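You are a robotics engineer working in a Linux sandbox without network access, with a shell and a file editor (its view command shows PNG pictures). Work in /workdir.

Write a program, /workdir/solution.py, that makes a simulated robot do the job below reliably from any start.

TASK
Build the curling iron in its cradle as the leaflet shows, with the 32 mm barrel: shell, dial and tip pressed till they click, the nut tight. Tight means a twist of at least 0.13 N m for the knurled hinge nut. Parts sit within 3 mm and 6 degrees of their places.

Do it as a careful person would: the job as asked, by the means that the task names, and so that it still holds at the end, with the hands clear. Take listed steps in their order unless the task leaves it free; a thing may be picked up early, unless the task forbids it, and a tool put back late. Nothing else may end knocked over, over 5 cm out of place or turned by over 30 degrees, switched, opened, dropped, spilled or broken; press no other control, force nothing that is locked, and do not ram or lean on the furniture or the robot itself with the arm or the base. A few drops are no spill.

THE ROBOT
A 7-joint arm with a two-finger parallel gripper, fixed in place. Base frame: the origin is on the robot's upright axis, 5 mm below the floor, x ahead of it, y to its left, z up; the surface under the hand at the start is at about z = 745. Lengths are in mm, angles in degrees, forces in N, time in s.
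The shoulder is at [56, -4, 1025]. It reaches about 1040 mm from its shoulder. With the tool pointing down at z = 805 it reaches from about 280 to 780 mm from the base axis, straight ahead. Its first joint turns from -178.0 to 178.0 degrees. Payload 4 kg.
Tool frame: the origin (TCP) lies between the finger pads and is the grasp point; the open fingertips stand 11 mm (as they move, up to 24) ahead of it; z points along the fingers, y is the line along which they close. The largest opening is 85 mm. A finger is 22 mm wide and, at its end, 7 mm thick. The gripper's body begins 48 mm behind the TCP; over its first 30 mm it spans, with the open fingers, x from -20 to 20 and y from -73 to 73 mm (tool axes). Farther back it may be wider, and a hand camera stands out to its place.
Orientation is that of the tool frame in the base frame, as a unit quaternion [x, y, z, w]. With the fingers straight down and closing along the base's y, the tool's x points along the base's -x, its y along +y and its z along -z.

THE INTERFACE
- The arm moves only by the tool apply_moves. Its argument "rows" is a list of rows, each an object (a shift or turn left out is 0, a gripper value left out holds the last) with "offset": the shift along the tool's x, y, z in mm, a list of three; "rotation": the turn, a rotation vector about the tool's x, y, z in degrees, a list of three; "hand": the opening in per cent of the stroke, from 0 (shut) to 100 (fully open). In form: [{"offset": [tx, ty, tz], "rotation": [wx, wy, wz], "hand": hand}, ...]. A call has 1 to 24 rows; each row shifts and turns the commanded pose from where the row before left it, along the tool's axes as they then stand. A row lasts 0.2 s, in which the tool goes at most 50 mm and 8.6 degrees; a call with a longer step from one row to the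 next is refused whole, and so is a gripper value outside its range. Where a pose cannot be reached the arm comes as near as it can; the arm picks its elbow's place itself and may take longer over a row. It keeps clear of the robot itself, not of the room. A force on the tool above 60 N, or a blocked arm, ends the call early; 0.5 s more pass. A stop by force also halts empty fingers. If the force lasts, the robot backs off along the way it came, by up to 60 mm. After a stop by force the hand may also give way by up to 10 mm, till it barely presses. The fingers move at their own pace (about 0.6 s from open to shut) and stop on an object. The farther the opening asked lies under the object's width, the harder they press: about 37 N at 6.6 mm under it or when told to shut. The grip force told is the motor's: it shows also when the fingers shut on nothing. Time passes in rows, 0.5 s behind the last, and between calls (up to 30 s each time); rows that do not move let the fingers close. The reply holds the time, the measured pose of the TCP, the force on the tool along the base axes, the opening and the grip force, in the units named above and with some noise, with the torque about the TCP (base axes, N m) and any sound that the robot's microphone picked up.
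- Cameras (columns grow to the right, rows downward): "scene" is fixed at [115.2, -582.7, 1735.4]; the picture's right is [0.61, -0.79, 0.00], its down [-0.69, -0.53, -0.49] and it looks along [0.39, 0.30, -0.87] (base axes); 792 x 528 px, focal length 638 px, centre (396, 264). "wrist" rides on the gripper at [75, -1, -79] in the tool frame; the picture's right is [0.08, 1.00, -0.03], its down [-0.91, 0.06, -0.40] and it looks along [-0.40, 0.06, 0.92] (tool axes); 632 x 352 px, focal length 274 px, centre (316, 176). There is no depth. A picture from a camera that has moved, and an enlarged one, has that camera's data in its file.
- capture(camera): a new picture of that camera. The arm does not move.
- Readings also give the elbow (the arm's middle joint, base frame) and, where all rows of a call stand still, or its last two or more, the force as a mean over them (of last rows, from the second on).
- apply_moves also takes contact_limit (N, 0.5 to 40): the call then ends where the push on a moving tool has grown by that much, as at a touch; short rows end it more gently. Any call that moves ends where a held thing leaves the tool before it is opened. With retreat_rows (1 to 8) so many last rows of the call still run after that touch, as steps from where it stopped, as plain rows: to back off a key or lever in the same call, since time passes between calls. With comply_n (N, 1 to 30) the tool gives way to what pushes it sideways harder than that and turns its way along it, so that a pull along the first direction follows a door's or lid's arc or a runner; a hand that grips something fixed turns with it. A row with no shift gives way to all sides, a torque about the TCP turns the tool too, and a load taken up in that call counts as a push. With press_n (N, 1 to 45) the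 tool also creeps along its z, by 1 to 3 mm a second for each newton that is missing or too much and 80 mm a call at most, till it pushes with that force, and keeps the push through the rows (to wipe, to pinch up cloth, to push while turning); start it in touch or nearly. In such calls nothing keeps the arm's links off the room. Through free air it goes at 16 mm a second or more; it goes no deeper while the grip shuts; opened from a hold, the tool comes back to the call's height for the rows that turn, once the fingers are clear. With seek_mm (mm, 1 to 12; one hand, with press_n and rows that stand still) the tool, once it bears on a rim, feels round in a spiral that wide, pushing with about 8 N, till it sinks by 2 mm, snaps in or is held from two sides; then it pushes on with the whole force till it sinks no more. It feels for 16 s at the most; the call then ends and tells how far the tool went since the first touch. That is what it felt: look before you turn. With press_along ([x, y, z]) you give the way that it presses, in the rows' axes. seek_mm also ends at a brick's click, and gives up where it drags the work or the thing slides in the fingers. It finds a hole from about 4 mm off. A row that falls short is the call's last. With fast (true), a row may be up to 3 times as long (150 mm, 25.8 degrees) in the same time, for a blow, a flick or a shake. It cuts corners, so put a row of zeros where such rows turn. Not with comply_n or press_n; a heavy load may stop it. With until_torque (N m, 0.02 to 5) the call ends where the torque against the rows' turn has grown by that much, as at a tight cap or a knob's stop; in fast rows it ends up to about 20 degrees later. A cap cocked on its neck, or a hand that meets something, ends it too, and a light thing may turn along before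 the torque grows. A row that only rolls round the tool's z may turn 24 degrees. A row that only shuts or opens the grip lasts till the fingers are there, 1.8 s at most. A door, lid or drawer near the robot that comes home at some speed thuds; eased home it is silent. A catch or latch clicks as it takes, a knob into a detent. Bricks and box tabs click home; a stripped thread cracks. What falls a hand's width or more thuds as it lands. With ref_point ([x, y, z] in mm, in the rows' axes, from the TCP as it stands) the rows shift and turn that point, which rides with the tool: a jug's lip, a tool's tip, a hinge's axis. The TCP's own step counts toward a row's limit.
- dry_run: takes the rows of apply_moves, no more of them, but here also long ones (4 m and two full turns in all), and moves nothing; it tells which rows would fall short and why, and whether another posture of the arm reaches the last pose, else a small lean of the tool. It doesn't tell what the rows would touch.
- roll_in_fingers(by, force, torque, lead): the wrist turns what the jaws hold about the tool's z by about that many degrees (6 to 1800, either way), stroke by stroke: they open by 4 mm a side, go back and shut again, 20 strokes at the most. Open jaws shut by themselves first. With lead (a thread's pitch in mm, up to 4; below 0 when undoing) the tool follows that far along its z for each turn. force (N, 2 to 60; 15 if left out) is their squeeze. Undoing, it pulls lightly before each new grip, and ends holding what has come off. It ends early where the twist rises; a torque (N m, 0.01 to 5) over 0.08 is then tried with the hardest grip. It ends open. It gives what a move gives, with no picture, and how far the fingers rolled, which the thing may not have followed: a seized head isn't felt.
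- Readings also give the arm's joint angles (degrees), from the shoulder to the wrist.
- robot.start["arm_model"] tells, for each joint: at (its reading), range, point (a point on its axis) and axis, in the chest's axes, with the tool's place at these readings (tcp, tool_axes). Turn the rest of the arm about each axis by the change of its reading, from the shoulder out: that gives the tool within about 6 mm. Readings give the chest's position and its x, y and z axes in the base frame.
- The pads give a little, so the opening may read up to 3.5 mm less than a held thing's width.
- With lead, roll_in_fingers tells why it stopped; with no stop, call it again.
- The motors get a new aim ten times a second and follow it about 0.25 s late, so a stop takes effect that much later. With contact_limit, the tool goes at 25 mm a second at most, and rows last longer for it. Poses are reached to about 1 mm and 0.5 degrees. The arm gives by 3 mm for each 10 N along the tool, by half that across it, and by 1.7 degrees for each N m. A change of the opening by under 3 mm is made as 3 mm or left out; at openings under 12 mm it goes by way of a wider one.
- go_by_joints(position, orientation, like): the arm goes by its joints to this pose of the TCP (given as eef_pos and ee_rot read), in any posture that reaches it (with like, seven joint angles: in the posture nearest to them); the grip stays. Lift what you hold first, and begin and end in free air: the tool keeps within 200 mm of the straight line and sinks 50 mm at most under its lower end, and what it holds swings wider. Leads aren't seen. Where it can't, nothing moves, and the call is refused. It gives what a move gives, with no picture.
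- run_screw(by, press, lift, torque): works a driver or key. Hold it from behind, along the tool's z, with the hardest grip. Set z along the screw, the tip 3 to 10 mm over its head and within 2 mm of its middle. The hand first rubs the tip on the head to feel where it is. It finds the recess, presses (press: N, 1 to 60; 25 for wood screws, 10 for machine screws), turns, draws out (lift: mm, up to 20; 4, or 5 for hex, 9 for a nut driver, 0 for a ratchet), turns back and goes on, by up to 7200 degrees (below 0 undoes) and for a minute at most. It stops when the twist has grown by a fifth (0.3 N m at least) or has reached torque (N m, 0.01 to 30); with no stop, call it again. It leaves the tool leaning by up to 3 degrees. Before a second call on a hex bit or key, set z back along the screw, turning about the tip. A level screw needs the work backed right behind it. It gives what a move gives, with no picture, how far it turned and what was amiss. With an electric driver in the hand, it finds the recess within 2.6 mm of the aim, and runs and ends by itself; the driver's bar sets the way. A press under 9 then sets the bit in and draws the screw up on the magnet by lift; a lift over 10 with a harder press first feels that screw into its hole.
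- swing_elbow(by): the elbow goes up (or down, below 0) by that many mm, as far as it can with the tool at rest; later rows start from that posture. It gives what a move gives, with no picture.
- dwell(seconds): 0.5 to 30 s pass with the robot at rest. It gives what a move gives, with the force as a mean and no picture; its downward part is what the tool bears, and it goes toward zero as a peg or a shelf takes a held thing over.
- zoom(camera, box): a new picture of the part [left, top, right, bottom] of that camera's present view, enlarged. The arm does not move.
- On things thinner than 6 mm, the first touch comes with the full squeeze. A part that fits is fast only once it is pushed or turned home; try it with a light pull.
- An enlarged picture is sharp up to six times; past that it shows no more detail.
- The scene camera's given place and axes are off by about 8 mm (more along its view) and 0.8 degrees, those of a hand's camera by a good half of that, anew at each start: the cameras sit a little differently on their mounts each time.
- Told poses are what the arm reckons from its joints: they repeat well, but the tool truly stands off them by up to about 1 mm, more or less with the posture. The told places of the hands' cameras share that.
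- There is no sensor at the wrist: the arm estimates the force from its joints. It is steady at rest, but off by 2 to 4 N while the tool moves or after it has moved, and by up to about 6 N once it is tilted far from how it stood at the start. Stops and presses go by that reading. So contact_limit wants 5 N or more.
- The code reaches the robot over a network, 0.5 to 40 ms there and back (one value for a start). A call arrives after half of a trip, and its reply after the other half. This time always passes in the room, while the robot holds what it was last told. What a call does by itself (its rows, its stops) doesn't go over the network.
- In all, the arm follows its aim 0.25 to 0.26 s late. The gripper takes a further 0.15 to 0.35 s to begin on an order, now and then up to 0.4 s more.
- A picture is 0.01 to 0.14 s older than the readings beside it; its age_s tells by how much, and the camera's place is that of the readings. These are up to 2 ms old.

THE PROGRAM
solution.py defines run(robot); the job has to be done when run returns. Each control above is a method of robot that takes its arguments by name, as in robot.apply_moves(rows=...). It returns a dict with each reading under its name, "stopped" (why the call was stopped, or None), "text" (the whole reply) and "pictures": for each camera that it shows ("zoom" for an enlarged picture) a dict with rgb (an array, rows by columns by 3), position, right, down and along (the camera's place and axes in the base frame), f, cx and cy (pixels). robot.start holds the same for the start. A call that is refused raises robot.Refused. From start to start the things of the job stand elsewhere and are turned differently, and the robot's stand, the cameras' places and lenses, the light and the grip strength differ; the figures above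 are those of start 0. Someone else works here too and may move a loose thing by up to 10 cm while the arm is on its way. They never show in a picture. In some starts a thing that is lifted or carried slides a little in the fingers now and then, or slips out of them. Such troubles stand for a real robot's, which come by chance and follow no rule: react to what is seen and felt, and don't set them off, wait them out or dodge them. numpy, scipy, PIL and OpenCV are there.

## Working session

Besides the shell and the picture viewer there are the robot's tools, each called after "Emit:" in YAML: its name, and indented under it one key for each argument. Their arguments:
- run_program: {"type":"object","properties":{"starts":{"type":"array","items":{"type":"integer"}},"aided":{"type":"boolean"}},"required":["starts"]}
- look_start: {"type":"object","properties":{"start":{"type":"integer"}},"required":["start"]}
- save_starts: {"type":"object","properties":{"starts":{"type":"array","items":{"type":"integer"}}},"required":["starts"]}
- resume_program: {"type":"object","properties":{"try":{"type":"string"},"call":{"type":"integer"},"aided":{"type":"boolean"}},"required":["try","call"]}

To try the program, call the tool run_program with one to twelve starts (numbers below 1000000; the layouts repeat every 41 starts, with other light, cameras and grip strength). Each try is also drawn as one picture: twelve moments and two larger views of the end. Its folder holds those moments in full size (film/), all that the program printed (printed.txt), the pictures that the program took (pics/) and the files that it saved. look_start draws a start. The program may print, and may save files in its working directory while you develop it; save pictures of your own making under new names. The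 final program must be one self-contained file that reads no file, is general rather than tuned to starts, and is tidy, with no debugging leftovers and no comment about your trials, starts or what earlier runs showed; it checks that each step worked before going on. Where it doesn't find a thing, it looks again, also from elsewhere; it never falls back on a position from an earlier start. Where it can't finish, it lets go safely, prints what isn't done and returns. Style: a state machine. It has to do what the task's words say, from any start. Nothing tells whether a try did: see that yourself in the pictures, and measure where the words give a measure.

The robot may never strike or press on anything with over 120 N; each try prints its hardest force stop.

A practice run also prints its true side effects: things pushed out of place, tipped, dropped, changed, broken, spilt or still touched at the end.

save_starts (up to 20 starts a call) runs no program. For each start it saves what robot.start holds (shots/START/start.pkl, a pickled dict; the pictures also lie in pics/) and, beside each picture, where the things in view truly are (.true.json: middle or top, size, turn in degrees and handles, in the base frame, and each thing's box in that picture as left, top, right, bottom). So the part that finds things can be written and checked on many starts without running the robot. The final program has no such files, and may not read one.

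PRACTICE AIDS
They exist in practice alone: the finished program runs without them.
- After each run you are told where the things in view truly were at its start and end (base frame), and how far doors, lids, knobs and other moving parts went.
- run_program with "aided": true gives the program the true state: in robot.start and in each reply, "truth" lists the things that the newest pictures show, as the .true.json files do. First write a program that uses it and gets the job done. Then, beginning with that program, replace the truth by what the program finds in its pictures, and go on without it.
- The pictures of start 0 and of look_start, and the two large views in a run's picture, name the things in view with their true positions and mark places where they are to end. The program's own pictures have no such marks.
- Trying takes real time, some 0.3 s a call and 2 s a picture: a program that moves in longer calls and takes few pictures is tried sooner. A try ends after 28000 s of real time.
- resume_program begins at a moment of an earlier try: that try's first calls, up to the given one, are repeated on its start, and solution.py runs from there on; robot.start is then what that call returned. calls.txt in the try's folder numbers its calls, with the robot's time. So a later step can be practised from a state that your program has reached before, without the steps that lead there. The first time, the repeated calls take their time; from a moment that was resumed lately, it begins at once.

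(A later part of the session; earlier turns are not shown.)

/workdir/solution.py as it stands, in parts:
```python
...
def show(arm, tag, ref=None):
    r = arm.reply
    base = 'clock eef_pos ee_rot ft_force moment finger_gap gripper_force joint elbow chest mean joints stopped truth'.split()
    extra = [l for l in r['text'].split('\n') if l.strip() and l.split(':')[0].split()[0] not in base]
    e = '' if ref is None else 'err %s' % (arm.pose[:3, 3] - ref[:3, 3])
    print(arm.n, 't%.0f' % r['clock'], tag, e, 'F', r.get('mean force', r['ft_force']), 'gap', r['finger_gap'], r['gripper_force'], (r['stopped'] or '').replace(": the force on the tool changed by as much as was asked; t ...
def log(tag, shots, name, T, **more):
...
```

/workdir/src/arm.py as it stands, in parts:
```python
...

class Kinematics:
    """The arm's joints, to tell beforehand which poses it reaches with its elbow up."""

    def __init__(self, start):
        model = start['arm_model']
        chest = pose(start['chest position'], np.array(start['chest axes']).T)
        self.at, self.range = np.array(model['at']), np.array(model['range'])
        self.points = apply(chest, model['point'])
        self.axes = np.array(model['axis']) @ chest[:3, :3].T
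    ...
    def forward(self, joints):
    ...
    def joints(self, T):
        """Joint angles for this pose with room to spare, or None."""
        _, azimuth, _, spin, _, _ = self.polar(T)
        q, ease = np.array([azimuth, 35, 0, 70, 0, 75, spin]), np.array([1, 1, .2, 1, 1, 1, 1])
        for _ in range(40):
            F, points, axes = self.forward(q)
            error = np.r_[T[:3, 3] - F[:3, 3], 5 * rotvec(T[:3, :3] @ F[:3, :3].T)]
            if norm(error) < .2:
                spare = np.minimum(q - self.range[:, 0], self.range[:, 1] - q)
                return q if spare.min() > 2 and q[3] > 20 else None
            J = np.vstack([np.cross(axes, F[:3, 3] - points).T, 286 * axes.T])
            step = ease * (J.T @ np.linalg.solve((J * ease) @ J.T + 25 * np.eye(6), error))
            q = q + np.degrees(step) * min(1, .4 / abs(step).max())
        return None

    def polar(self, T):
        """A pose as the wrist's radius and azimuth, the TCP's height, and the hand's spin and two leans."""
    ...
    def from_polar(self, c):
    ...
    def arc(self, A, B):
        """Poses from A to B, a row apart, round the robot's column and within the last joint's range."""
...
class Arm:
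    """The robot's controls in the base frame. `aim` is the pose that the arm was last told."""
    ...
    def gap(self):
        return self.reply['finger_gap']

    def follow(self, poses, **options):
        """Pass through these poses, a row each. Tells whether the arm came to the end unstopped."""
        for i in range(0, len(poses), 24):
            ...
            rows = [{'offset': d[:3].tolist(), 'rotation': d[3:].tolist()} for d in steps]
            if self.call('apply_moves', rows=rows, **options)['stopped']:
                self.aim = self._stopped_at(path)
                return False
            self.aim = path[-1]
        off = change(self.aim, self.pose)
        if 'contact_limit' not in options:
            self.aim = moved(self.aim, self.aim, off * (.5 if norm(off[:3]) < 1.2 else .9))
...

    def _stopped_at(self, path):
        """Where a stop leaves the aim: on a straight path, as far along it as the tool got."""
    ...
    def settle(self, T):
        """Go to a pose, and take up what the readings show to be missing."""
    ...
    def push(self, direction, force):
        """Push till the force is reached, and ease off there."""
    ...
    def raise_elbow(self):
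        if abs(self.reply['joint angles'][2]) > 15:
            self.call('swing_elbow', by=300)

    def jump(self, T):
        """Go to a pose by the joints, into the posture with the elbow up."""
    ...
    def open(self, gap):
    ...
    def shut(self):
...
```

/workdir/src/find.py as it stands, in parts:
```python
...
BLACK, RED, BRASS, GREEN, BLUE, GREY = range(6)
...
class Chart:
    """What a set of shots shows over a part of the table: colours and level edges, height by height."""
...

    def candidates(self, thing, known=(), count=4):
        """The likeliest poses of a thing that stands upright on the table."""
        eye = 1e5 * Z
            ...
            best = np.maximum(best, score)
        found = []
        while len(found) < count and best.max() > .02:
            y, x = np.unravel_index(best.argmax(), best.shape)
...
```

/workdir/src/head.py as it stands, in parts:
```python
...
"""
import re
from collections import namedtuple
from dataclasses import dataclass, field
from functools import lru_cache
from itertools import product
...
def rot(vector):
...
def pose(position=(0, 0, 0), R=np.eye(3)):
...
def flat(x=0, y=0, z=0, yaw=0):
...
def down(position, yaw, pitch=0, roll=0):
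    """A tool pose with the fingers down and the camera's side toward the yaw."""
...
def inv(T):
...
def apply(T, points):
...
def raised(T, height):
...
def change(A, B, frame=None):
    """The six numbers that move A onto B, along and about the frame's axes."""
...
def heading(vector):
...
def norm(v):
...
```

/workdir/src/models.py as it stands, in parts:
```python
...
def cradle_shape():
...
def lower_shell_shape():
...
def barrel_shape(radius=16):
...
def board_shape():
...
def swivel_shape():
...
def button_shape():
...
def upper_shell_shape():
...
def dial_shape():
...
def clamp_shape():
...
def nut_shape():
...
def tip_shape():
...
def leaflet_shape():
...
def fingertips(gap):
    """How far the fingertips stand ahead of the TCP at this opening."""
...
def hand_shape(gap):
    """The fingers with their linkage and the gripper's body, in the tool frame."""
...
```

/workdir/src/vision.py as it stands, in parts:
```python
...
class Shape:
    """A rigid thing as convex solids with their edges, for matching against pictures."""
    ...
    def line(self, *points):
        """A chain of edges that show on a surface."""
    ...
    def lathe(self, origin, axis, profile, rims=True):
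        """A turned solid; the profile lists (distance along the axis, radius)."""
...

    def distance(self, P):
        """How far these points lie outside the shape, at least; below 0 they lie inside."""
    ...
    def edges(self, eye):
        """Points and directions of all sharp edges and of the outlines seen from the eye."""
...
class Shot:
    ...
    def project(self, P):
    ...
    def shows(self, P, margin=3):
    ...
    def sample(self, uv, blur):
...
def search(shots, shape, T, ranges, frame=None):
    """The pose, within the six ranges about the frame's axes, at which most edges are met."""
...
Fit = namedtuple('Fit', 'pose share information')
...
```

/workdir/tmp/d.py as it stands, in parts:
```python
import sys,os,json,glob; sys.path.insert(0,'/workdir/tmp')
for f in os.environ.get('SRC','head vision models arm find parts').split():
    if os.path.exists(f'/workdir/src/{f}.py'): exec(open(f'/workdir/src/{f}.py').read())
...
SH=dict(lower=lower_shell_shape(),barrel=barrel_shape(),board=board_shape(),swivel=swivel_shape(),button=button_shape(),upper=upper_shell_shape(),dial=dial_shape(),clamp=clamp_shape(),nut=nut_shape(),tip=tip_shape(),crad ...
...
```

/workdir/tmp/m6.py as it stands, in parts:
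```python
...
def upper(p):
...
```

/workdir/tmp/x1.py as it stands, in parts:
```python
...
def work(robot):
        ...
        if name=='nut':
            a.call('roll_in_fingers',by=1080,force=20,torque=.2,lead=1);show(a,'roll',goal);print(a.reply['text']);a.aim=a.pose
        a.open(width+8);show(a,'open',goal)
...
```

View /workdir/tmp/b.png

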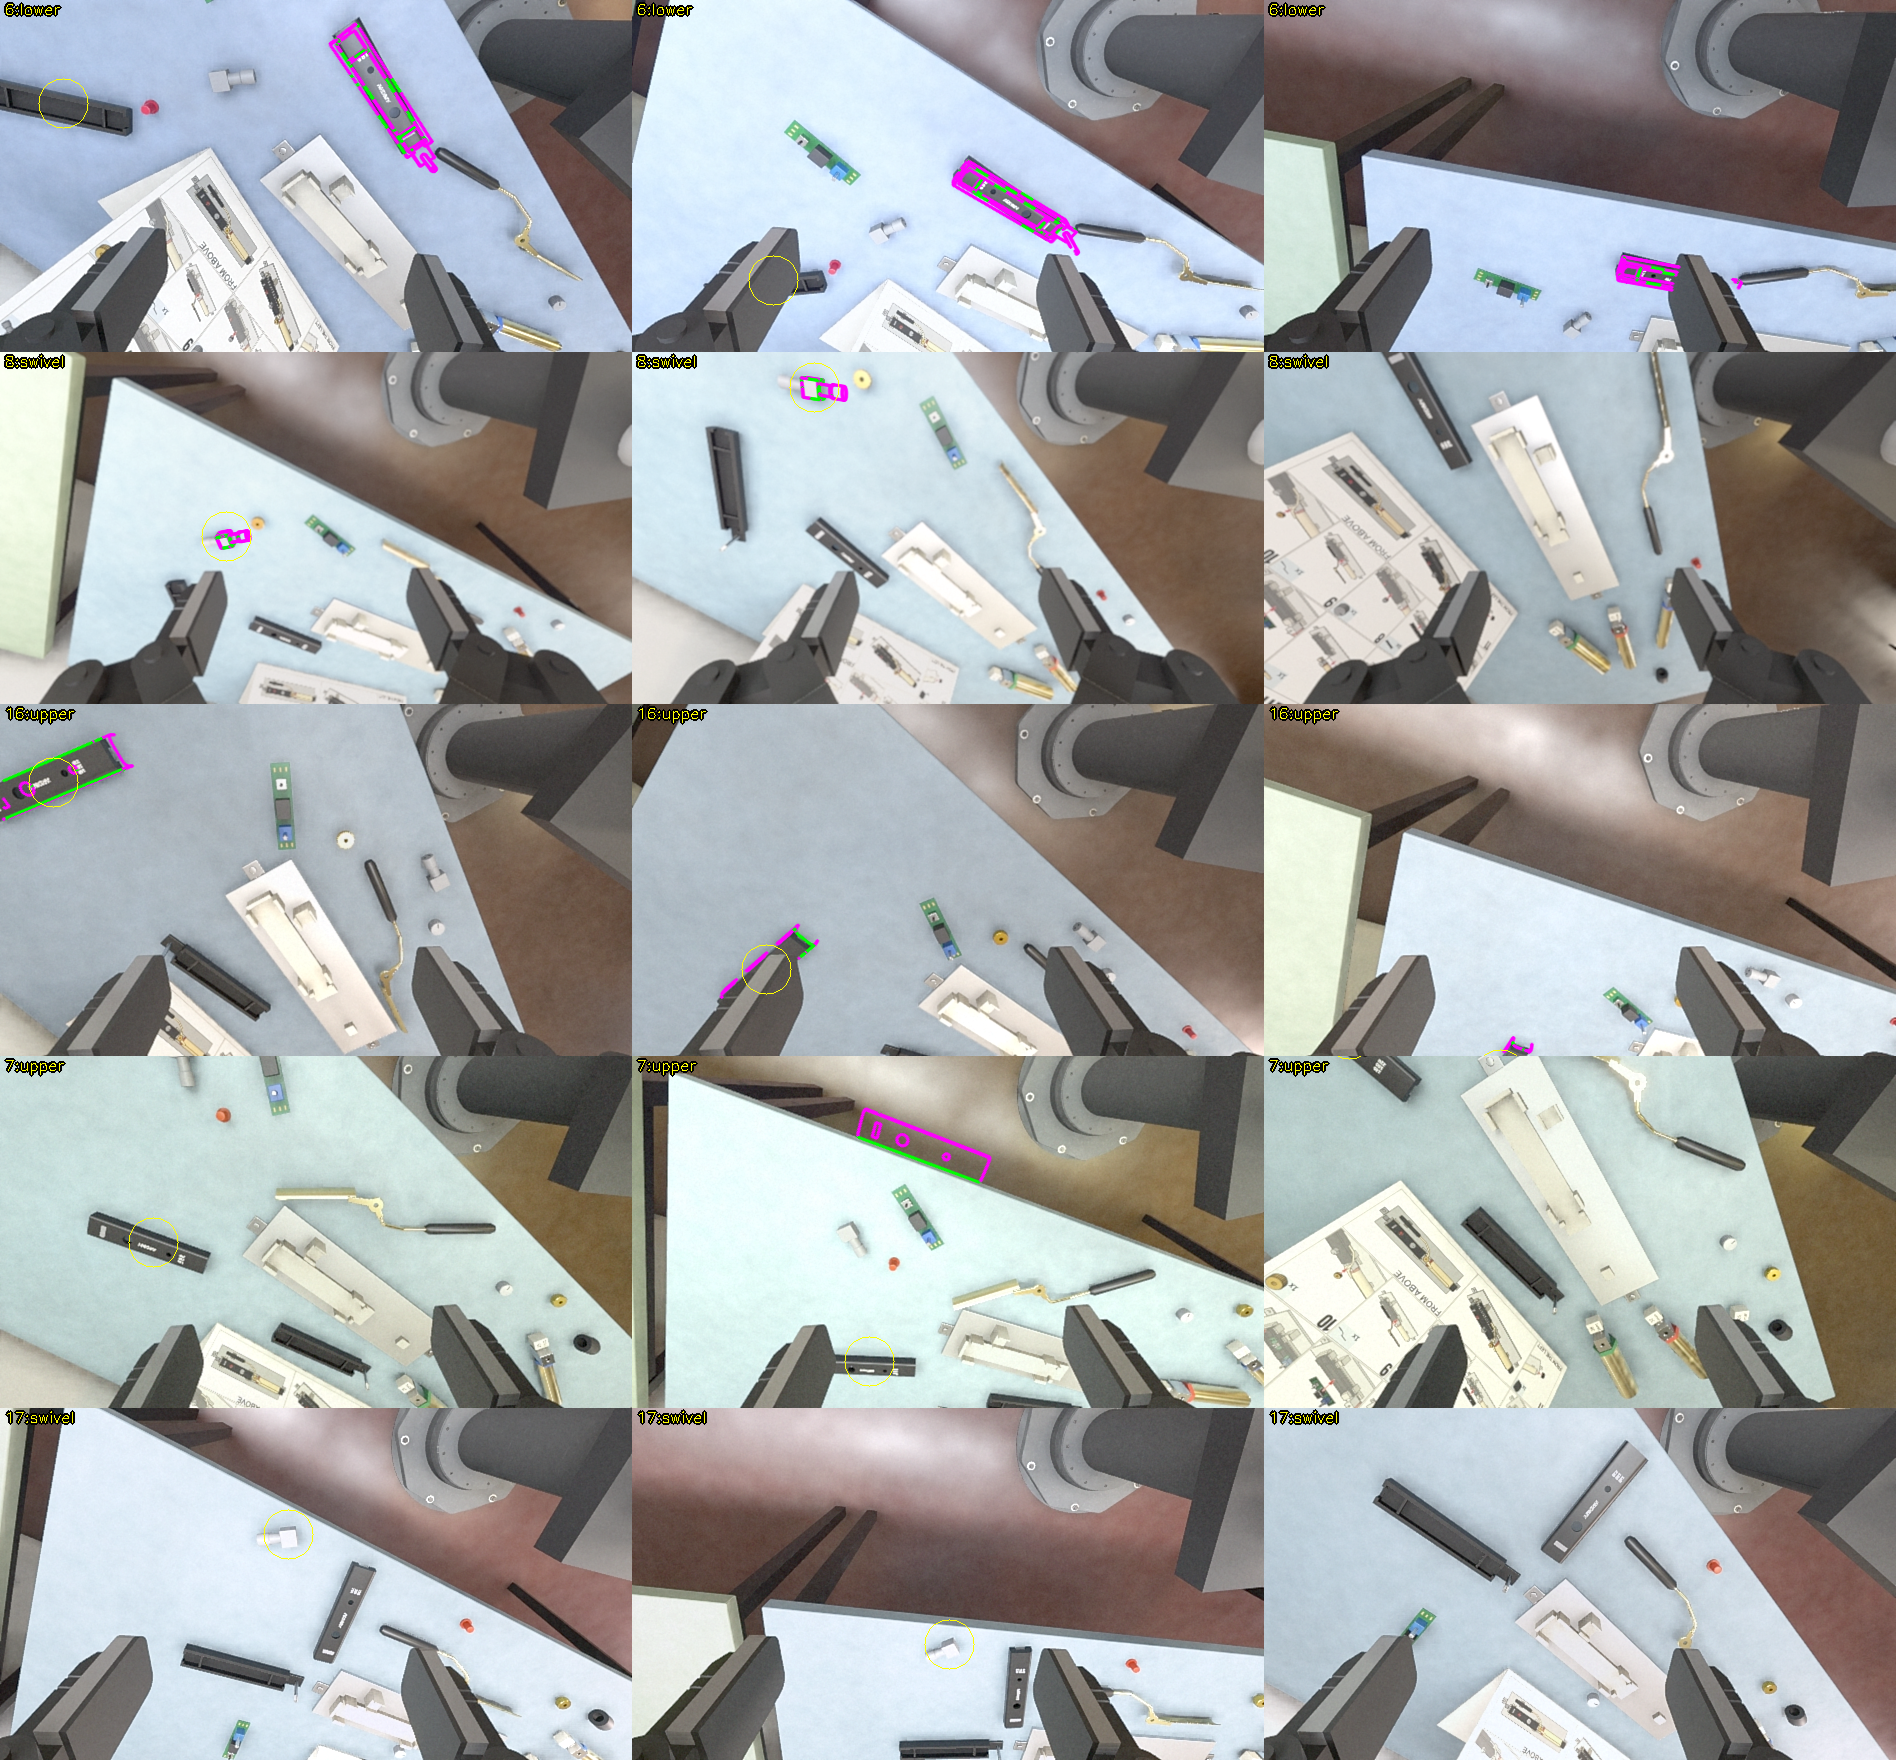

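```bash
cd /workdir && cat > src/parts.py <<'E'

# A grip: where the fingertips go in the part's frame, the width there, and the headings that the camera may have.
Grip = namedtuple('Grip', 'point width yaws')
ALONG, ANY = (0, 180), tuple(sorted(range(0, 360, 15), key=lambda yaw: abs((yaw + 90) % 180 - 90)))


@dataclass(eq=False)
class Thing:
    name: str
    shape: Shape
    colours: list = ()      # (colour, point) that it shows from above
    sure: float = .7        # the share of its edges that a close picture meets at least
    round: bool = False
    flips: tuple = (0,)     # turns at which it looks much the same from afar
    margin: float = 0       # room to keep from it beyond the usual


@dataclass(eq=False)
class Part(Thing):
    host: Thing = None      # what it goes onto
    seat: tuple = ()        # its place in the host's frame
    way: tuple = (0, 0, -1)  # the direction in which it goes there
    entry: float = 12       # this far short of the seat it is still clear of everything
    rest: float = 0         # this far short of the seat it stops unless it is pressed or screwed
    fastening: str = 'release'
    grips: tuple = ()       # grips with which it can be put in
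    handles: tuple = ()     # further grips, only to bring it to a better place


def spots(colour, a, b, n):
    return [(colour, p) for p in np.linspace(a, b, n)]


def cross(colour, radius, z):
    return spots(colour, (-radius, 0, z), (radius, 0, z), 2) + spots(colour, (0, -radius, z), (0, radius, z), 2)


def barrel_looks(radius, collar):
    return barrel_shape(radius), (spots(BRASS, (-135, -8, 1.7 * radius), (-30, 8, 1.7 * radius), 5)
                                  + spots(collar, (-18.5, -7, 2 * radius), (-18.5, 7, 2 * radius), 5))


CRADLE = Thing('cradle', cradle_shape(), spots(GREY, (-160, -25, 8), (190, -25, 8), 6))
LEAFLET = Thing('leaflet', leaflet_shape(), margin=10, colours=(
    spots(BLACK, (120, -68, 50), (180, -68, 50), 4) + spots(BLACK, (-30, -66, 55), (15, -72, 43), 4)))
COLUMN = Thing('robot', Shape().lathe((0, 0, 0), Z, [(0, 75), (400, 75)]), margin=10)
THIN_BARREL = Thing('25 mm barrel', *barrel_looks(12.5, BLUE))
THICK_BARREL = Thing('38 mm barrel', *barrel_looks(19, GREEN))

LOWER = Part('lower shell', lower_shell_shape(), spots(BLACK, (-95, 0, 8), (80, 0, 8), 8), flips=ALONG,
             host=CRADLE, seat=(84.5, 0, 16.8), entry=17,
             grips=[Grip((x, 0, 3), 36, ALONG) for x in (-8, -25, 10, -42)],
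             handles=[Grip((-102.35, 0, 20), 6, ANY), Grip((35, 0, 3), 36, ALONG)])
BARREL = Part('32 mm barrel', *barrel_looks(16, RED),
              host=LOWER, seat=(-102.35, 0, .4), entry=48,
              grips=[Grip((3, 0, 14), 21.8, (180,))], handles=[Grip((-60, 0, 5), 32, ALONG)])
BOARD = Part('board', board_shape(),
             spots(GREEN, (-42, 0, 2), (42, 0, 2), 2) + spots(BLUE, (-30, -5, 16), (-30, 5, 16), 2) + [(BLACK, (2, 0, 18))],
             host=LOWER, seat=(-.5, 0, 8.35), entry=13,
             grips=[Grip((1.6, 0, 10.5), 17.4, ALONG)], handles=[Grip((-29.6, 0, 21), 6, ANY)])
SWIVEL = Part('swivel', swivel_shape(), spots(GREY, (-5, 0, 17), (35, 0, 17), 4), flips=(0, 90, 180, 270),
              host=LOWER, seat=(68.8, 0, 8.35), entry=13,
              grips=[Grip((0, 0, 10.2), 23.1, ALONG)],
              handles=[Grip((0, 0, 3), 23.1, (0, 180, 25, -25, 155, 205)), Grip((15.3, 0, 3), 51.3, (90, 270))])
BUTTON = Part('button', button_shape(), spots(RED, (0, 0, 6), (0, 0, 18), 2), round=True,
              host=BOARD, seat=(30.5, 0, 12.5), entry=11,
              grips=[Grip((0, 0, 8), 11.8, ANY)])
UPPER = Part('upper shell', upper_shell_shape(), spots(BLACK, (-75, 9, 16), (75, 9, 16), 8), flips=ALONG,
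             host=LOWER, seat=(0, 0, 17), entry=31, rest=2, fastening='press',
             grips=[Grip((x, 0, 2.5), 35.6, ALONG) for x in (0, -15, 15, -30)],
             handles=[Grip((0, 0, 2.5), 35.6, (15, -15, 165, 195, 30, -30, 150, 210))])
DIAL = Part('dial', dial_shape(), cross(GREY, 7, 12), round=True,
            host=BOARD, seat=(-29.6, 0, 26.3), entry=13, rest=3, fastening='press',
            grips=[Grip((0, 0, 2.5), 21.5, ANY)])
CLAMP = Part('clamp', clamp_shape(),
             spots(BLACK, (90, -44, 14), (175, -44, 14), 6) + spots(BRASS, (-130, 14, 14), (-30, 14, 14), 3), sure=.6,
             host=LOWER, seat=(-102.35, 0, 13), entry=20,
             grips=[Grip((62, -44, 2), 5.4, (180,))],
             handles=[Grip((62, -44, 2), 5.4, (0,)), Grip((100, -44, 2), 17, ALONG)])
NUT = Part('nut', nut_shape(), cross(BRASS, 7, 12), round=True,
           host=LOWER, seat=(-102.35, 0, 38.6), entry=14, rest=7, fastening='screw',
           grips=[Grip((0, 0, 4.5), 21.5, ANY)])
TIP = Part('tip', tip_shape(), cross(BLACK, 8, 20), flips=tuple(range(0, 360, 45)),
           host=BARREL, seat=(-156.2, 0, .75), way=(1, 0, 0), entry=15, rest=3, fastening='press',
           grips=[Grip((0, 0, 6), 31.5, ALONG)], handles=[Grip((0, 0, 6), 25.8, (90, 270))])

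STEPS = [LOWER, BARREL, BOARD, SWIVEL, BUTTON, UPPER, DIAL, CLAMP, NUT, TIP]
PLAINEST_FIRST = [BARREL, THICK_BARREL, THIN_BARREL, BOARD, CLAMP, LOWER, UPPER, BUTTON, NUT, TIP, DIAL, SWIVEL]

E
python3 - <<'E'
p='/workdir/src/find.py';s=open(p).read()
i=s.index("        found = []\n")
s=s[:i]+'''        found, foot = [], P[level] * (1, 1, .3)
        while len(found) < count and best.max() > .03:
            y, x = np.unravel_index(best.argmax(), best.shape)
            T = flat(*self.corner + step * np.array([x, y]), self.table, best_yaw[y, x])
            if not any(np.mean(shape.distance(apply(inv(K) @ T, foot)) < 3) > .3 for shape, K in taken):
                fit = match(self.shots, thing, T)
                found.append((best[y, x] * fit.share ** 2, fit.pose))
            cv2.circle(best, (int(x), int(y)), 7, -1, -1)
        return [T for _, T in sorted(found, key=lambda pair: -pair[0])]


def match(shots, thing, T, flips=None):
    """The best fit of a thing that stands on the table within a few mm of a pose or of one of its flips."""
    shots = [s for s in shots if s.shows(apply(T, thing.shape.cloud)).mean() > .15]
    shots = sorted(shots, key=lambda s: norm(s.cam[:3, 3] - T[:3, 3]) / s.f)[:3]
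    turn = 0 if thing.round else 280 / norm(thing.shape.hull[:, :2]).max()
    starts = [search(shots, thing.shape, T @ flat(yaw=yaw), (7, 5, 0, 0, 0, turn)) for yaw in flips or thing.flips]
    return max((refine(shots, thing.shape, S, (3, 3, .2, 0, 0, turn)) for S in starts), key=lambda fit: fit.share)


def by_pointer(shot, T):
    """The dial's pose, turned so that the dark line on its top points along its -x."""
    angles = np.arange(0, 360, .5)
    rays = np.c_[np.cos(np.radians(angles)), np.sin(np.radians(angles)), 0 * angles]
    points = rays[:, None] * np.linspace(4, 8.5, 12)[:, None] + 14 * Z
    light = shot.sample(shot.project(apply(T, points)), 1).mean((1, 2))
    dip = np.roll(light, 30) + np.roll(light, -30) - 2 * light
    dip = sum(np.roll(dip, k) for k in range(-8, 9))
    return T @ flat(yaw=angles[dip.argmax()] + 180)

'''
s=s.replace("def candidates(self, thing, known=(), count=4):","def candidates(self, thing, taken=(), count=7):")
s=s.replace('stands upright on the table."""','stands upright on the table, where no (shape, pose) is taken."""')
open(p,'w').write(s)

p='/workdir/src/vision.py';s=open(p).read()
s=s.replace('''    def distance(self, P):''','''    @cached_property
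    def cloud(self):
        """Points on all corners and along the edges."""
        return np.vstack([self.hull, self.edges(1e4 * (Z + .01))[0][::3]])

    def distance(self, P):''')
open(p,'w').write(s)
p='/workdir/src/head.py';s=open(p).read()
s=s.replace("import re\n","").replace("dataclass, field","dataclass").replace("import lru_cache","import cached_property, lru_cache")
open(p,'w').write(s)

p='/workdir/src/arm.py';s=open(p).read()
s=s.replace('''class Kinematics:''','''class Trouble(Exception):
    """A step didn't go as it should."""


class Kinematics:''')
s=s.replace("return q if spare.min() > 2 and q[3] > 20 else None","return q if spare.min() > 4 and spare[6] > 20 and q[3] > 22 else None")
s=s.replace('''            if self.call('apply_moves', rows=rows, **options)['stopped']:
                self.aim = self._stopped_at(path)
                return False
''','''            reply = self.call('apply_moves', rows=rows, **options)
            if 'as much as was asked' in (reply['stopped'] or ''):
                self.aim = self._stopped_at(path)
                return False
            if reply['stopped'] or 'out of reach' in reply['text']:
                self.aim = self.pose
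                raise Trouble(reply['stopped'] or 'out of reach')
''')
s=s.replace("came to the end unstopped.","came to the end without a touch.")
s=s.replace("[2]) > 15:","[2]) > 28:")
open(p,'w').write(s)
E
cat > src/plan.py <<'E'

# ---------------------------------------------------------------- planning

Grasp = namedtuple('Grasp', 'tool width opening final')     # the tool's pose is in the part's frame


def backed(T, distance):
    """A tool pose drawn back along the fingers."""
    return T @ flat(z=-distance)


def tool_at(grip, yaw, pitch, roll, opening):
    """The tool's pose with the pads at the grip's point and no corner of a fingertip below it."""
    T = down((*grip.point[:2], 0), yaw, pitch, roll) @ flat(z=10 - fingertips(grip.width))
    corners = list(product((-11, 11), (-opening / 2 - 7, opening / 2 + 7), [fingertips(grip.width)]))
    return raised(T, grip.point[2] - apply(T, corners)[:, 2].min())


@lru_cache(None)
def grasps_of(part):
    """All ways to take a part, with their cost, the best first."""
    options = []
    for rank, grip in enumerate([*part.grips, *part.handles]):
        leans = product((0, 10, 20, 30, 40, 50, -10, -20), (0, -6, 6))
        for (turn, yaw), (pitch, roll), spare in product(enumerate(grip.yaws), leans, (14, 8)):
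            askew = 0 if grip.yaws is ANY else abs((yaw + 45) % 90 - 45)
            opening = min(85, round(grip.width + spare + 1.1 * askew))
            final = rank < len(part.grips) and not pitch and not roll
            cost = (4 * rank + .2 * turn + (14 - spare) + 60 * (not final)
                    + max(pitch, -2 * pitch) + 3 * abs(roll) + askew)
            options.append((cost, Grasp(tool_at(grip, yaw, pitch, roll, opening), grip.width, opening, final)))
    return sorted(options, key=lambda option: option[0])


class Bench:
    """Where the things stand, and where there is room between them."""

    def __init__(self, kinematics):
        self.kinematics = kinematics
        self.table = 740.
        self.at = {COLUMN: pose(kinematics.column + self.table * Z)}
        self.covered = []

    def note(self, thing, T):
        """Record a thing that was found on the table, which tells also that the table reaches there."""
        self.at[thing] = T
        self.covered += list(apply(T, thing.shape.hull)[:, :2])

    def others(self, *skip):
        return [(thing.shape, T) for thing, T in self.at.items() if thing not in skip]

    def room(self, shape, T, *skip):
        """How far a shape at this pose is from the nearest thing, at least."""
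        room = 60.
        mine = apply(T, shape.hull)
        for thing, K in self.at.items():
            local, hull = apply(inv(K), mine), thing.shape.hull
            apart = np.maximum(local.min(0) - hull.max(0), hull.min(0) - local.max(0)).max()
            if thing not in skip and apart - thing.margin < room:
                room = min(room, shape.distance(apply(inv(T) @ K, thing.shape.cloud)).min() - thing.margin,
                           thing.shape.distance(apply(inv(K) @ T, shape.cloud)).min() - thing.margin)
        return room

    def reaches(self, *poses):
        """Whether the arm gets to all these poses with its forearm clear of the leaflet."""
        for T in poses:
            joints = self.kinematics.joints(T)
            if joints is None:
                return False
            points = self.kinematics.forward(joints)[1]
            forearm = np.linspace(points[3], points[5], 8)
            if LEAFLET in self.at and LEAFLET.shape.distance(apply(inv(self.at[LEAFLET]), forearm)).min() < 75:
                return False
        return True

    def grasp(self, part, T, limit=np.inf, failed=()):
        """The best way to take a part at this pose, or None."""
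        best, elsewhere = None, self.at.get(part)
        self.at[part] = T
        for cost, grasp in grasps_of(part):
            if cost >= limit:
                break
            G, hand = T @ grasp.tool, hand_shape(grasp.opening)
            radius, _, _, spin, _, _ = self.kinematics.polar(G)
            if not 235 < radius < 735 or abs(spin) > 165 or apply(G, hand.hull)[:, 2].min() < self.table + 1:
                continue
            room = min(self.room(hand, backed(G, d)) for d in (0, 15, 35, 60, 90))
            cost += 8 * max(0, 6 - room) + 200 * max(0, 1.5 - room) + 30 * sum(grasp is f for f in failed)
            if (room > -.5 and cost < limit and self.room(hand, raised(G, 80), part) > 3
                    and self.reaches(G, backed(G, 90), raised(G, 90))):
                best, limit = grasp, cost
        self.at.pop(part) if elsewhere is None else self.at.update({part: elsewhere})
        return best

    def free_place(self, part, held, tool, opening):
        """A pose on the table, near by, where the held part can be put down and then taken from straight above."""
        now, column = tool @ held, self.kinematics.column
        outline = cv2.convexHull(np.float32(self.covered))
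        options = []
        for radius, azimuth, turn in product(range(330, 680, 30), range(-110, 70, 4), range(-90, 91, 30)):
            yaw = heading(now[:, 0]) + azimuth - heading(now[:3, 3] - column) + turn
            T = flat(*(column + radius * rot(azimuth * Z)[:, 0])[:2], self.table, yaw)
            options.append((norm((T - now)[:2, 3]) + abs(turn), T))
        options.sort(key=lambda option: option[0])
        for room, (_, T) in product((30, 12), options):
            G = T @ inv(held)
            if (self.room(part.shape, T) > room and self.room(hand_shape(opening), G) > room / 2
                    and all(cv2.pointPolygonTest(outline, p[:2], False) > 0 for p in apply(T, part.shape.hull))
                    and self.reaches(G, raised(G, 90)) and self.grasp(part, T, limit=15)):
                return T
        raise Trouble('no free place on the table')

    def route(self, A, B, load):
        """A way from A to B, up, across and down, as low as is safe. The load lists (shape, pose in the tool frame)."""
        k = self.kinematics
        points = np.vstack([apply(T, shape.hull) for shape, T in load])

        def over(T, height):
            return raised(T, max(0, self.table + height - apply(T, points)[:, 2].min()))

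        def drawn_in(T, radius):
            c = k.polar(T)
            return k.from_polar([radius, *c[1:]])

        for height, radius in product((40, 60, 85, 130, 300), (None, 500, 420, 340)):
            stops = [over(A, height), over(B, height)]
            if radius:
                stops[1:1] = [drawn_in(T, radius) for T in stops]
            across = [T for P, Q in zip(stops, stops[1:]) for T in k.arc(P, Q)]
            ends = [min(self.room(shape, S @ T) for shape, T in load) for S in (A, B)]
            if self.reaches(*stops) and all(self.room(shape, S @ T) > 14 for S in [stops[0], *across] for shape, T in load):
                return k.arc(A, stops[0]) + across + k.arc(stops[-1], B)
        raise Trouble('no free way')

E
sed -i '/ends = \[min/d' src/plan.py
cat > src/job.py <<'E'

# ---------------------------------------------------------------- the job

class Job:
    """A state machine: each state is a method that returns the next state, or raises Trouble."""

    def __init__(self, robot):
        self.arm = Arm(robot)
        self.bench = Bench(self.arm.kinematics)
        self.todo = list(STEPS)
        self.overview = []      # the newest shots of the whole table
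        self.grasp = None       # how the part is, or is to be, taken
        self.held = None        # the pose of the held part in the tool frame
        self.goal = None        # the tool's pose at which the held part is in its seat
        self.failed = []        # grasps that went wrong
        self.setbacks = 0

    @property
    def part(self):
        return self.todo[0]

    def run(self):
        state = self.find_cradle
        while state:
            try:
                state = state()
            except (Trouble, self.arm.robot.Refused) as trouble:
                print(f'{state.__name__}: {trouble}')
                self.setbacks += 1
                state = None if state == self.finish else self.recover if self.setbacks < 4 else self.finish
        print('Not done: ' + ', '.join(part.name for part in self.todo) if self.todo else 'The curling iron is built.')

    # ------------------------------------------------------------ moving and looking

    def load(self):
        """What rides with the tool, as (shape, pose in the tool frame)."""
        hand = [(hand_shape(round(self.arm.gap)), np.eye(4))]
        return hand if self.held is None else hand + [(self.part.shape, self.held)]

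    def travel(self, T):
        self.arm.follow(self.bench.route(self.arm.aim, T, self.load()))
        self.arm.raise_elbow()

    def behind(self, shots, thing):
        """These shots, with all that may hide the thing in them."""
        hand, *held = [(shape, self.arm.pose @ T) for shape, T in self.load()]
        for shot in shots:
            shot.hiders = [hand] + (held if thing in self.bench.at else []) + self.bench.others(thing, COLUMN)
        return shots

    def close_ups(self, thing, T, margin=6):
        return self.behind(self.arm.shots(apply(T, thing.shape.cloud), margin), thing)

    def overlook(self, radius, azimuth, side):
        """A picture from high above; the side (1 or -1) tells which way round the camera looks."""
        self.travel(self.arm.kinematics.from_polar((radius, azimuth, self.bench.table + 380, 90 * side, 0, 0)))
        return self.arm.shot()

    def survey(self):
        """Pictures of the whole table, from the other side each time."""
        side = 1 if self.overview and self.side < 0 else -1
        self.side = side
        self.arm.shut()
        self.overview = [self.overlook(560 + 25 * (side + 1), azimuth + 8 * side, side) for azimuth in range(65, -101, -15)]

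    def chart(self, shots, corner=(-180, -1020), size=(1224, 1728)):
        for shot in shots:
            shot.cam = shot.told @ self.arm.camera_fix
            shot.hiders[1:] = [(LEAFLET.shape, self.bench.at[LEAFLET])] if LEAFLET in self.bench.at else []
        return Chart(shots, self.bench.table, corner, size)

    def locate(self, thing, chart):
        """Look closely at the likeliest places of a thing, and note where it is."""
        self.bench.at.pop(thing, None)
        for T in chart.candidates(thing, self.bench.others())[:3]:
            cloud = apply(T, thing.shape.cloud)
            views = [s for s in chart.shots if s.shows(cloud).any()]
            if not views:
                continue
            view = max(views, key=lambda s: s.shows(cloud, 10).mean() / norm(s.cam[:3, 3] - cloud.mean(0)) ** .5)
            self.travel(view.hiders[0][1])
            fit = match(self.close_ups(thing, T, 35 if len(thing.flips) > 1 else 10), thing, T)
            if fit.share > thing.sure:
                self.bench.note(thing, fit.pose)
                return True
        return False

    def sight(self, part):
        """Measure a part that lies where it was last seen. Tells whether it does."""
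        T = self.bench.at[part]
        shots = self.close_ups(part, T)
        fit = match(shots, part, T, flips=(0,))
        if fit.share > part.sure:
            self.bench.at[part] = by_pointer(shots[0], fit.pose) if part is DIAL else fit.pose
        return fit.share > part.sure

    def sight_cradle(self):
        """Measure the cradle from this posture of the arm, and with it all that is built so far."""
        at = self.bench.at
        fit = refine(self.behind([self.arm.shot()], CRADLE), CRADLE.shape, at[CRADLE], (.7, .7, .5, 0, 0, .1))
        shift = fit.pose @ inv(at[CRADLE])
        for thing in [CRADLE, *STEPS[:len(STEPS) - len(self.todo)]]:
            at[thing] = shift @ at[thing]

    def sight_held(self, free):
        tool, T = self.arm.pose, self.arm.pose @ self.held
        fit = refine(self.close_ups(self.part, T), self.part.shape, T, free, tool @ flat(z=18))
        return Fit(inv(tool) @ fit.pose, *fit[1:])

    def seat(self, part):
        return self.bench.at[part.host] @ pose(part.seat)

    def aim_at_seat(self):
        """Set the goal; a part that is the same all round goes in with the camera toward the barrel's end."""
        seat = self.seat(self.part)
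        if self.part in (BUTTON, NUT):
            seat = seat @ flat(yaw=180 - heading(inv(self.held)[:, 0]))
        self.goal = seat @ inv(self.held)

    @property
    def way(self):
        return self.bench.at[self.part.host][:3, :3] @ self.part.way

    def short_of_goal(self, distance):
        return pose(-distance * self.way) @ self.goal

    @property
    def missing(self):
        """How far the held part still is from its seat."""
        return (self.goal - self.arm.pose)[:3, 3] @ self.way

    # ------------------------------------------------------------ states

    def find_cradle(self):
        arm, bench, k = self.arm, self.bench, self.arm.kinematics
        arm.line(raised(arm.aim, bench.table + 350 - arm.aim[2, 3]))
        arm.jump(k.from_polar((470, -20, bench.table + 350, -30, 0, 0)))
        self.survey()
        bench.at.pop(LEAFLET, None)
        chart = self.chart(self.overview, (100, -900), (900, 1260))
        for thing in (CRADLE, LEAFLET):
            found = chart.candidates(thing, bench.others(thing))
            if not found:
                raise Trouble(f'the {thing.name} is not in sight')
            bench.at[thing] = found[0]
        T = search(self.overview, CRADLE.shape, bench.at[CRADLE], (8, 8, 12, 0, 0, 1.5))
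        bench.at[CRADLE] = refine(self.overview, CRADLE.shape, T, (9, 9, 9, 0, 0, 2), widths=(3, 2, 1)).pose
        return self.calibrate_camera

    def calibrate_camera(self):
        arm, bench = self.arm, self.bench
        middle = apply(bench.at[CRADLE], (30, -25, 130))
        azimuth = heading(middle - arm.kinematics.column)
        arm.open(85)
        shots = []
        for spin, pitch in ((-145, 0), (-90, 22), (-90, -22), (-30, 0), (30, 0), (90, 22), (90, -22), (145, 0)):
            self.travel(down(middle, azimuth + spin, pitch))
            shots.append(arm.shot())
        T, fix, share = calibrate(shots, CRADLE.shape, bench.at[CRADLE], arm.camera_fix)
        if share < .6:
            raise Trouble('the cradle is not where it seemed to be')
        arm.camera_fix, bench.table = fix, T[2, 3]
        bench.note(CRADLE, T)
        arm.shut()
        return self.take_stock

    def take_stock(self):
        bench = self.bench
        T = bench.at.pop(LEAFLET)
        found = self.chart(self.overview, T[:2, 3] - 300, (600, 600)).candidates(LEAFLET, count=2)
        bench.note(LEAFLET, found[0] if found else T)
        for again in (False, True):
            missing = [thing for thing in PLAINEST_FIRST if thing not in bench.at]
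            if missing:
                if again:
                    self.survey()
                chart = self.chart(self.overview)
                for thing in missing:
                    self.locate(thing, chart)
        return self.approach

    def look_for_part(self):
        """Look round the place where the part was last, then over the whole table."""
        last = self.bench.at.pop(self.part, self.arm.pose)
        radius, azimuth, *_ = self.arm.kinematics.polar(down(last[:3, 3], 0))
        self.arm.shut()
        shots = [self.overlook(np.clip(radius, 350, 600), azimuth + turn, -1) for turn in (10, -5, -20)]
        if not self.locate(self.part, self.chart(shots, last[:2, 3] - 300, (600, 600))):
            self.survey()
            if not self.locate(self.part, self.chart(self.overview)):
                raise Trouble(f'the {self.part.name} is not in sight')
        return self.approach

    def approach(self):
        arm, bench, part = self.arm, self.bench, self.part
        if part not in bench.at:
            return self.look_for_part
        self.grasp = bench.grasp(part, bench.at[part], failed=self.failed)
        if not self.grasp:
            raise Trouble(f'the {part.name} cannot be reached')
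        arm.open(self.grasp.opening)
        tool = bench.at[part] @ self.grasp.tool
        self.travel(backed(tool, 90))
        for distance in (90, 35):
            arm.line(backed(tool, distance), **({} if distance == 90 else {'contact_limit': 12}))
            before = bench.at[part]
            if not self.sight(part):
                raise Trouble(f'the {part.name} is no longer where it was')
            after = bench.at[part]
            tool = (pose((after - before)[:3, 3]) if part.round else after @ inv(before)) @ tool
        self.goal = tool
        return self.take

    def take(self):
        arm, part, grasp = self.arm, self.part, self.grasp
        arm.settle(backed(self.goal, 30))
        free = arm.line(self.goal, contact_limit=10) or norm((self.goal - arm.pose)[:3, 3]) < 2
        if free:
            arm.shut()
        if not free or not -3 < arm.gap - grasp.width < (2 if grasp.final else 15):
            self.failed.append(grasp)
            arm.open(grasp.opening)
            arm.line(backed(self.goal, 60))
            raise Trouble(f'the fingers did not get hold of the {part.name}')
        T = self.bench.at.pop(part)
        off = change(arm.pose, self.goal)
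        self.held = pose(off[:3] * (1, 0, 1)) @ inv(self.goal) @ T
        if grasp.final:
            self.held = self.sight_held((1, .3, 0, 0, 0, 0 if part.round else .2)).pose
        arm.line(raised(arm.aim, 25), step=13)
        return self.carry if grasp.final else self.set_down

    def set_down(self):
        arm, bench, part = self.arm, self.bench, self.part
        T = bench.free_place(part, self.held, arm.aim, self.grasp.opening)
        tool = T @ inv(self.held)
        self.travel(raised(tool, 20))
        arm.line(raised(tool, -3), step=3, contact_limit=7)
        arm.open(self.grasp.opening)
        bench.at[part], self.held = T, None
        arm.line(raised(arm.aim, 60), step=20)
        return self.approach

    def carry(self):
        arm, bench, part = self.arm, self.bench, self.part
        self.aim_at_seat()
        self.travel(raised(self.short_of_goal(part.entry), 18))
        self.sight_cradle()
        if part.host is not CRADLE:
            host, T = part.host, bench.at[part.host]
            bench.at[host] = refine(self.close_ups(host, T), host.shape, T, (.5, .5, 0, 0, 0, .1)).pose
        spin = 0 if part.round else 1
        self.sight_held((3, .3, 3, 0, 3 * spin, .2 * spin))
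        self.held = self.sight_held((1, .3, 0, 0, .5 * spin, .2 * spin)).pose
        self.aim_at_seat()
        return self.insert

    def insert(self):
        """Ease the part in; where it bears on a rim, lift it and try again a little to the side."""
        arm, part = self.arm, self.part
        sides = np.array(across(self.way))
        grid = np.array(list(product(np.arange(-2.4, 2.5, .2), repeat=2))) @ sides
        chance, clear = np.exp(-norm(grid) / .6), part.entry
        arm.heard = ''
        for _ in range(20):
            offset = pose(grid[chance.argmax()])
            arm.settle(offset @ self.short_of_goal(clear))
            arm.line(pose((clear + 4) * self.way) @ arm.aim, step=2, contact_limit=6)
            if self.missing < part.rest + 2:
                return getattr(self, part.fastening)
            tried = (arm.pose - self.short_of_goal(self.missing))[:3, 3]
            chance *= 1 - .9 * np.exp(-(norm(grid - tried) / .5) ** 4)
            clear = self.missing + 3
            arm.line(pose(-3 * self.way) @ arm.aim)
        arm.line(self.short_of_goal(part.entry + 3), step=5)
        raise Trouble(f'the {part.name} does not go in')

    def press(self):
        for force in (12, 20, 30, 40):
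            if 'snap' not in self.arm.heard:
                self.arm.push(self.way, force)
        if 'snap' not in self.arm.heard:
            print('NO SNAP')
        return self.release

    def screw(self):
        arm = self.arm
        for _ in range(6):
            reply = arm.call('roll_in_fingers', by=1800, force=20, torque=.2, lead=1)
            arm.aim = arm.pose
            if reply['stopped']:
                break
        return self.release

    def release(self):
        arm, part = self.arm, self.part
        arm.open(self.grasp.width + 8)
        self.bench.at[part], self.held = self.goal @ self.held, None
        arm.line(raised(arm.aim, 25), step=9)
        arm.line(raised(arm.aim, 35))
        return self.check

    def check(self):
        bench, part = self.bench, self.part
        self.sight_cradle()
        seat = self.seat(part)
        shots = self.close_ups(part, seat)
        spin = 0 if part.round else 1
        refine(shots, part.shape, seat, (2, 2, 2, 1, 3, 2 * spin))
        fit = refine(shots, part.shape, seat, (2, 2, 0, 0, 0, 2 * spin))
        bench.at[part] = fit.pose
        self.todo.pop(0)
        self.setbacks = 0
        return self.approach if self.todo else self.finish

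    def recover(self):
        """After trouble: put down what is held, and look afresh."""
        arm = self.arm
        if not self.bench.covered:
            return self.find_cradle
        if self.held is not None and arm.gap < self.grasp.width - 3:
            self.held = None
        if self.held is not None:
            return self.set_down
        return self.look_for_part

    def finish(self):
        arm = self.arm
        radius, azimuth, _, spin, _, _ = arm.kinematics.polar(arm.aim)
        self.travel(arm.kinematics.from_polar((420, azimuth, self.bench.table + 300, np.clip(spin, -120, 120), 0, 0)))


def run(robot):
    Job(robot).run()
E
cat > src/dev.py <<'E'


# ---- development hooks
import pickle, time, sys, os, traceback
np.set_printoptions(precision=2, suppress=True, linewidth=200)
LOG, LINES, NOW = [], [], {}
def say(*a): LINES.append(' '.join(str(x) for x in a))
_print = print
def print(*a):
    say('!!', *a); _print(NOW['job'].arm.n, NOW['job'].todo[0].name if NOW['job'].todo else '', *a)
def xyy(T): return np.r_[T[:3, 3], Rotation.from_matrix(T[:3, :3]).as_euler('ZYX', degrees=True)]
_call, _shot = Arm.call, Arm.shot
def call(self, name, **a):
    self.n = getattr(self, 'n', 0) + 1
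    r = _call(self, name, **a)
    if r.get('truth'): self.truth = r['truth']
    if 'eef_pos' in r:
        base = 'clock eef_pos ee_rot ft_force moment finger_gap gripper_force joint elbow chest mean joints stopped truth'.split()
        extra = [l for l in r['text'].split('\n') if l.strip() and l.split(':')[0].split()[0] not in base]
        job = NOW['job']; fine = NOW.get('state') in FINE
        if name != 'swing_elbow' and (extra or r['stopped'] or (fine and 'contact_limit' in a) or a.get('rows', [{}])[0].get('hand') == 0 and NOW.get('state') == 'take'):
            e = ''
            if fine: e = 'err %s' % (job.bench.at[CRADLE][:3, :3].T @ (self.pose - job.goal)[:3, 3])
            say('     ', self.n, name[:5], a.get('contact_limit', ''), e, 'F', r.get('mean force', r['ft_force']), 'gap', r['finger_gap'], (r['stopped'] or '').split(': the force on the tool changed')[0], ' | '.join(extra))
    return r
FINE = ('insert', 'press', 'screw', 'release', 'press_on_top')
def shot(self, box=None):
    s = _shot(self, box)
    self.k = getattr(self, 'k', 0) + 1
    s.meta = dict(k=self.k, n=self.n, kind='wrist' if box is None else 'zoom', T=self.pose, gap=self.gap, fix=self.camera_fix)
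    return s
Arm.call, Arm.shot = call, shot
ALL = [CRADLE, LEAFLET, COLUMN, *PLAINEST_FIRST]
BYSHAPE = {id(t.shape): t for t in ALL}
def record(tag, shots, thing, T, fit):
    LOG.append(dict(tag=tag, shots=[s.meta for s in shots], name=thing.name, T=fit.pose, T0=T, share=fit.share, part=NOW['job'].todo[0].name if NOW['job'].todo else '', state=NOW['state'],
                    hiders=[(BYSHAPE[id(s)].name, K) for s, K in shots[0].hiders[1:] if id(s) in BYSHAPE] if shots else [], truth=getattr(NOW['job'].arm, 'truth', None)))
    job = NOW['job']; F = T
    if tag == 'sight_held': F = pose(T[:3, 3], job.arm.pose[:3, :3])
    say('   #%d' % (len(LOG) - 1), tag, thing.name, len(shots), '%.2f' % fit.share, change(T, fit.pose, F))
_refine, _match, _calibrate = refine, match, calibrate
def refine(shots, shape, T, *a, **k):
    fit = _refine(shots, shape, T, *a, **k); tag = sys._getframe(1).f_code.co_name
    if hasattr(Job, tag) and id(shape) in BYSHAPE: record(tag, shots, BYSHAPE[id(shape)], T, fit)
    return fit
def match(shots, thing, T, *a, **k):
    fit = _match(shots, thing, T, *a, **k); tag = sys._getframe(1).f_code.co_name
    if hasattr(Job, tag): record(tag, shots, thing, T, fit)
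    return fit
def calibrate(*a):
    r = _calibrate(*a); say('   calib', xyy(r[0])[:4], change(np.eye(4), r[1]), '%.2f' % r[2]); return r
def traced(name):
    inner = getattr(Job, name)
    def state(self):
        NOW['state'] = name; t = time.process_time()
        more = ''
        if name == 'take': more = 'polar %s final %s opening %s width %s' % (self.arm.kinematics.polar(self.goal).round(), self.grasp.final, self.grasp.opening, self.grasp.width)
        say(getattr(self.arm, 'n', 0), 't%.0f cpu%.0f' % (self.arm.reply['clock'], t), name.upper(), self.todo[0].name if self.todo else '', more)
        SNAPS.append(snapshot(self, name))
        return inner(self)
    state.__name__ = name
    setattr(Job, name, state)
SNAPS = []
def snapshot(job, state):
    d = {k: v for k, v in vars(job).items() if k not in ('arm', 'bench', 'todo', 'overview', 'failed', 'grasp')}
    return pickle.loads(pickle.dumps(dict(n=getattr(job.arm, 'n', 0), state=state, job=d, todo=[p.name for p in job.todo], grasp=job.grasp and tuple(job.grasp), at={t.name: T for t, T in job.bench.at.items()}, table=job.bench.table,
        covered=cv2.convexHull(np.float32(job.bench.covered))[:, 0] if job.bench.covered else [], fix=job.arm.camera_fix, aim=job.arm.aim, mount=job.arm.mount)))
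_names = list(vars(Job))
for _n in _names[_names.index('find_cradle'):]:
    if not _n.startswith('_'): traced(_n)
def run(robot):
    job = NOW['job'] = Job(robot)
    try: job.run()
    except Exception: print(traceback.format_exc()[-900:])
    finally:
        _print('cpu %.0f' % time.process_time())
        pickle.dump(LOG, open('log.pkl', 'wb')); pickle.dump(SNAPS, open('snaps.pkl', 'wb')); open('log.txt', 'w').write('\n'.join(LINES) + '\n')
E
cat > build.sh <<'E'
#!/bin/sh
cd /workdir/src && cat head.py vision.py models.py find.py parts.py arm.py plan.py job.py "$@" > ../solution.py
E
chmod +x build.sh; ./build.sh; python3 tmp/lint.py; ./build.sh dev.py
sed -i "s/'head vision models arm find parts'/'head vision models find parts arm plan job'/" tmp/d.py
cat >> tmp/d.py <<'E'
TH=dict(lower=LOWER,barrel=BARREL,thin=THIN_BARREL,thick=THICK_BARREL,board=BOARD,swivel=SWIVEL,button=BUTTON,clamp=CLAMP,upper=UPPER,dial=DIAL,nut=NUT,tip=TIP,leaflet=LEAFLET,cradle=CRADLE)
SH.update({t.name:t.shape for t in TH.values()});BY={t.name:t for t in TH.values()}
E
cat > tmp/p1.py <<'E'
# offline test of the planner
exec(open('/workdir/tmp/d.py').read())
F=pickle.load(open('data/fix.pkl','rb'))
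for s in map(int,sys.argv[1:]):
    shots,T,z,tr=survey(s,F[s][0]);T['cradle']=F[s][1];T['tip']=match(shots,TIP,T['tip']).pose;t=time.time()
    k=Kinematics(pickle.load(open(f'shots/{s}/start.pkl','rb')));b=Bench(k);b.table=z
    for n in T: b.note(TH[n],T[n])
    A=k.from_polar((500,0,1100,-90,0,0));out=[]
    for part in STEPS:
      try:
        for again in range(3):
            g=b.grasp(part,b.at[part])
            if not g: raise Trouble('NOGRASP')
            G=b.at[part]@g.tool;hand=[(hand_shape(g.opening),np.eye(4))];room=b.room(hand[0][0],G,part)
            r=b.route(A,backed(G,90),hand);b.at.pop(part);A=raised(G,25);H=inv(g.tool);load=[(hand_shape(round(g.width)),np.eye(4)),(part.shape,H)]
            if room<6: out.append('%s room %.1f'%(part.name,room))
            if g.final: break
            P=b.free_place(part,H,A,g.opening);b.route(A,raised(P@g.tool,20),load);b.at[part]=P;A=raised(P@g.tool,60)
            out.append('%s w%d/%d lean%s by %.0f'%(part.name,g.width,g.opening,Rotation.from_matrix(g.tool[:3,:3]@rot(180*X)).as_euler('ZYX',degrees=True).round(),norm((P@g.tool-G)[:2,3])))
        S=b.at[part.host]@pose(part.seat)
        if part in(BUTTON,NUT): S=S@flat(yaw=180-heading(g.tool[:,0]))
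        B=raised(pose(-part.entry*b.at[part.host][:3,:3]@part.way)@S@g.tool,18);r=b.route(A,B,load)
        top=max((x@H)[2,3] for x in r)-z
        if top>100: out.append('%s high %.0f'%(part.name,top))
        A=raised(S@g.tool,60)
      except Trouble as e: out.append('%s !!%s'%(part.name,e))
      b.at[part]=b.at[part.host]@pose(part.seat)
    print(s,'%.0fs'%(time.time()-t),'; '.join(out),flush=True)
E
(python3 tmp/p1.py 0 2 4 6 8 10 12 14 16 18 > tmp/o1 2>&1 & python3 tmp/p1.py 1 3 5 7 9 11 13 15 17 19 > tmp/o2 2>&1; wait); cat tmp/o1 tmp/o2
```

```text
unused ['wrap']
unused methods ['Shot.at_height', 'Job.press', 'Job.screw']
0 10s lower shell w6/20 lean[105. -20.  -0.] by 400; lower shell room 5.5; dial room 4.6; dial w21/36 lean[120.   0.  -6.] by 47
2 2s clamp w5/19 lean[180. -10.   6.] by 62
4 2s board w17/31 lean[180. -10.  -0.] by 230; upper shell w35/50 lean[  0. -30.  -0.] by 218
6 10s lower shell w36/50 lean[180. -30.  -0.] by 530; button room 5.9; button w11/26 lean[  0. -10.  -0.] by 93; clamp w5/19 lean[180. -10.  -0.] by 67
8 8s lower shell w6/20 lean[105. -40.  -0.] by 163; upper shell w35/50 lean[  0. -10.  -0.] by 189
10 11s lower shell w6/20 lean[-45. -30.  -0.] by 630
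12 2s swivel w23/37 lean[180.   0.  -0.] by 47; upper shell w35/83 lean[-150.  -30.   -0.] by 157; tip room 5.9
14 1s tip room 5.0
16 2s upper shell w35/50 lean[  0. -20.  -0.] by 153
18 7s lower shell w6/20 lean[-45. -20.  -0.] by 178
1 2s upper shell w35/83 lean[150. -30.  -0.] by 145
3 3s lower shell w36/50 lean[  0. -20.  -0.] by 400
5 7s lower shell w6/20 lean[-105.  -40.    0.] by 255; lower shell room 5.5; swivel w51/65 lean[-90. -20.   0.] by 121
7 2s upper shell w35/50 lean[  0. -20.  -0.] by 143
9 7s lower shell w36/50 lean[  0. -20.  -0.] by 306; button room 5.6; dial room 6.0
11 3s lower shell !!no free way
13 2s nut w21/36 lean[  0. -30.  -0.] by 170
15 7s lower shell w36/50 lean[180. -20.  -0.] by 224; tip room 4.2
17 2s board w17/31 lean[  0. -20.  -0.] by 128; dial room 5.3
19 10s lower shell room 1.5; lower shell !!no free way; clamp room 5.8
```

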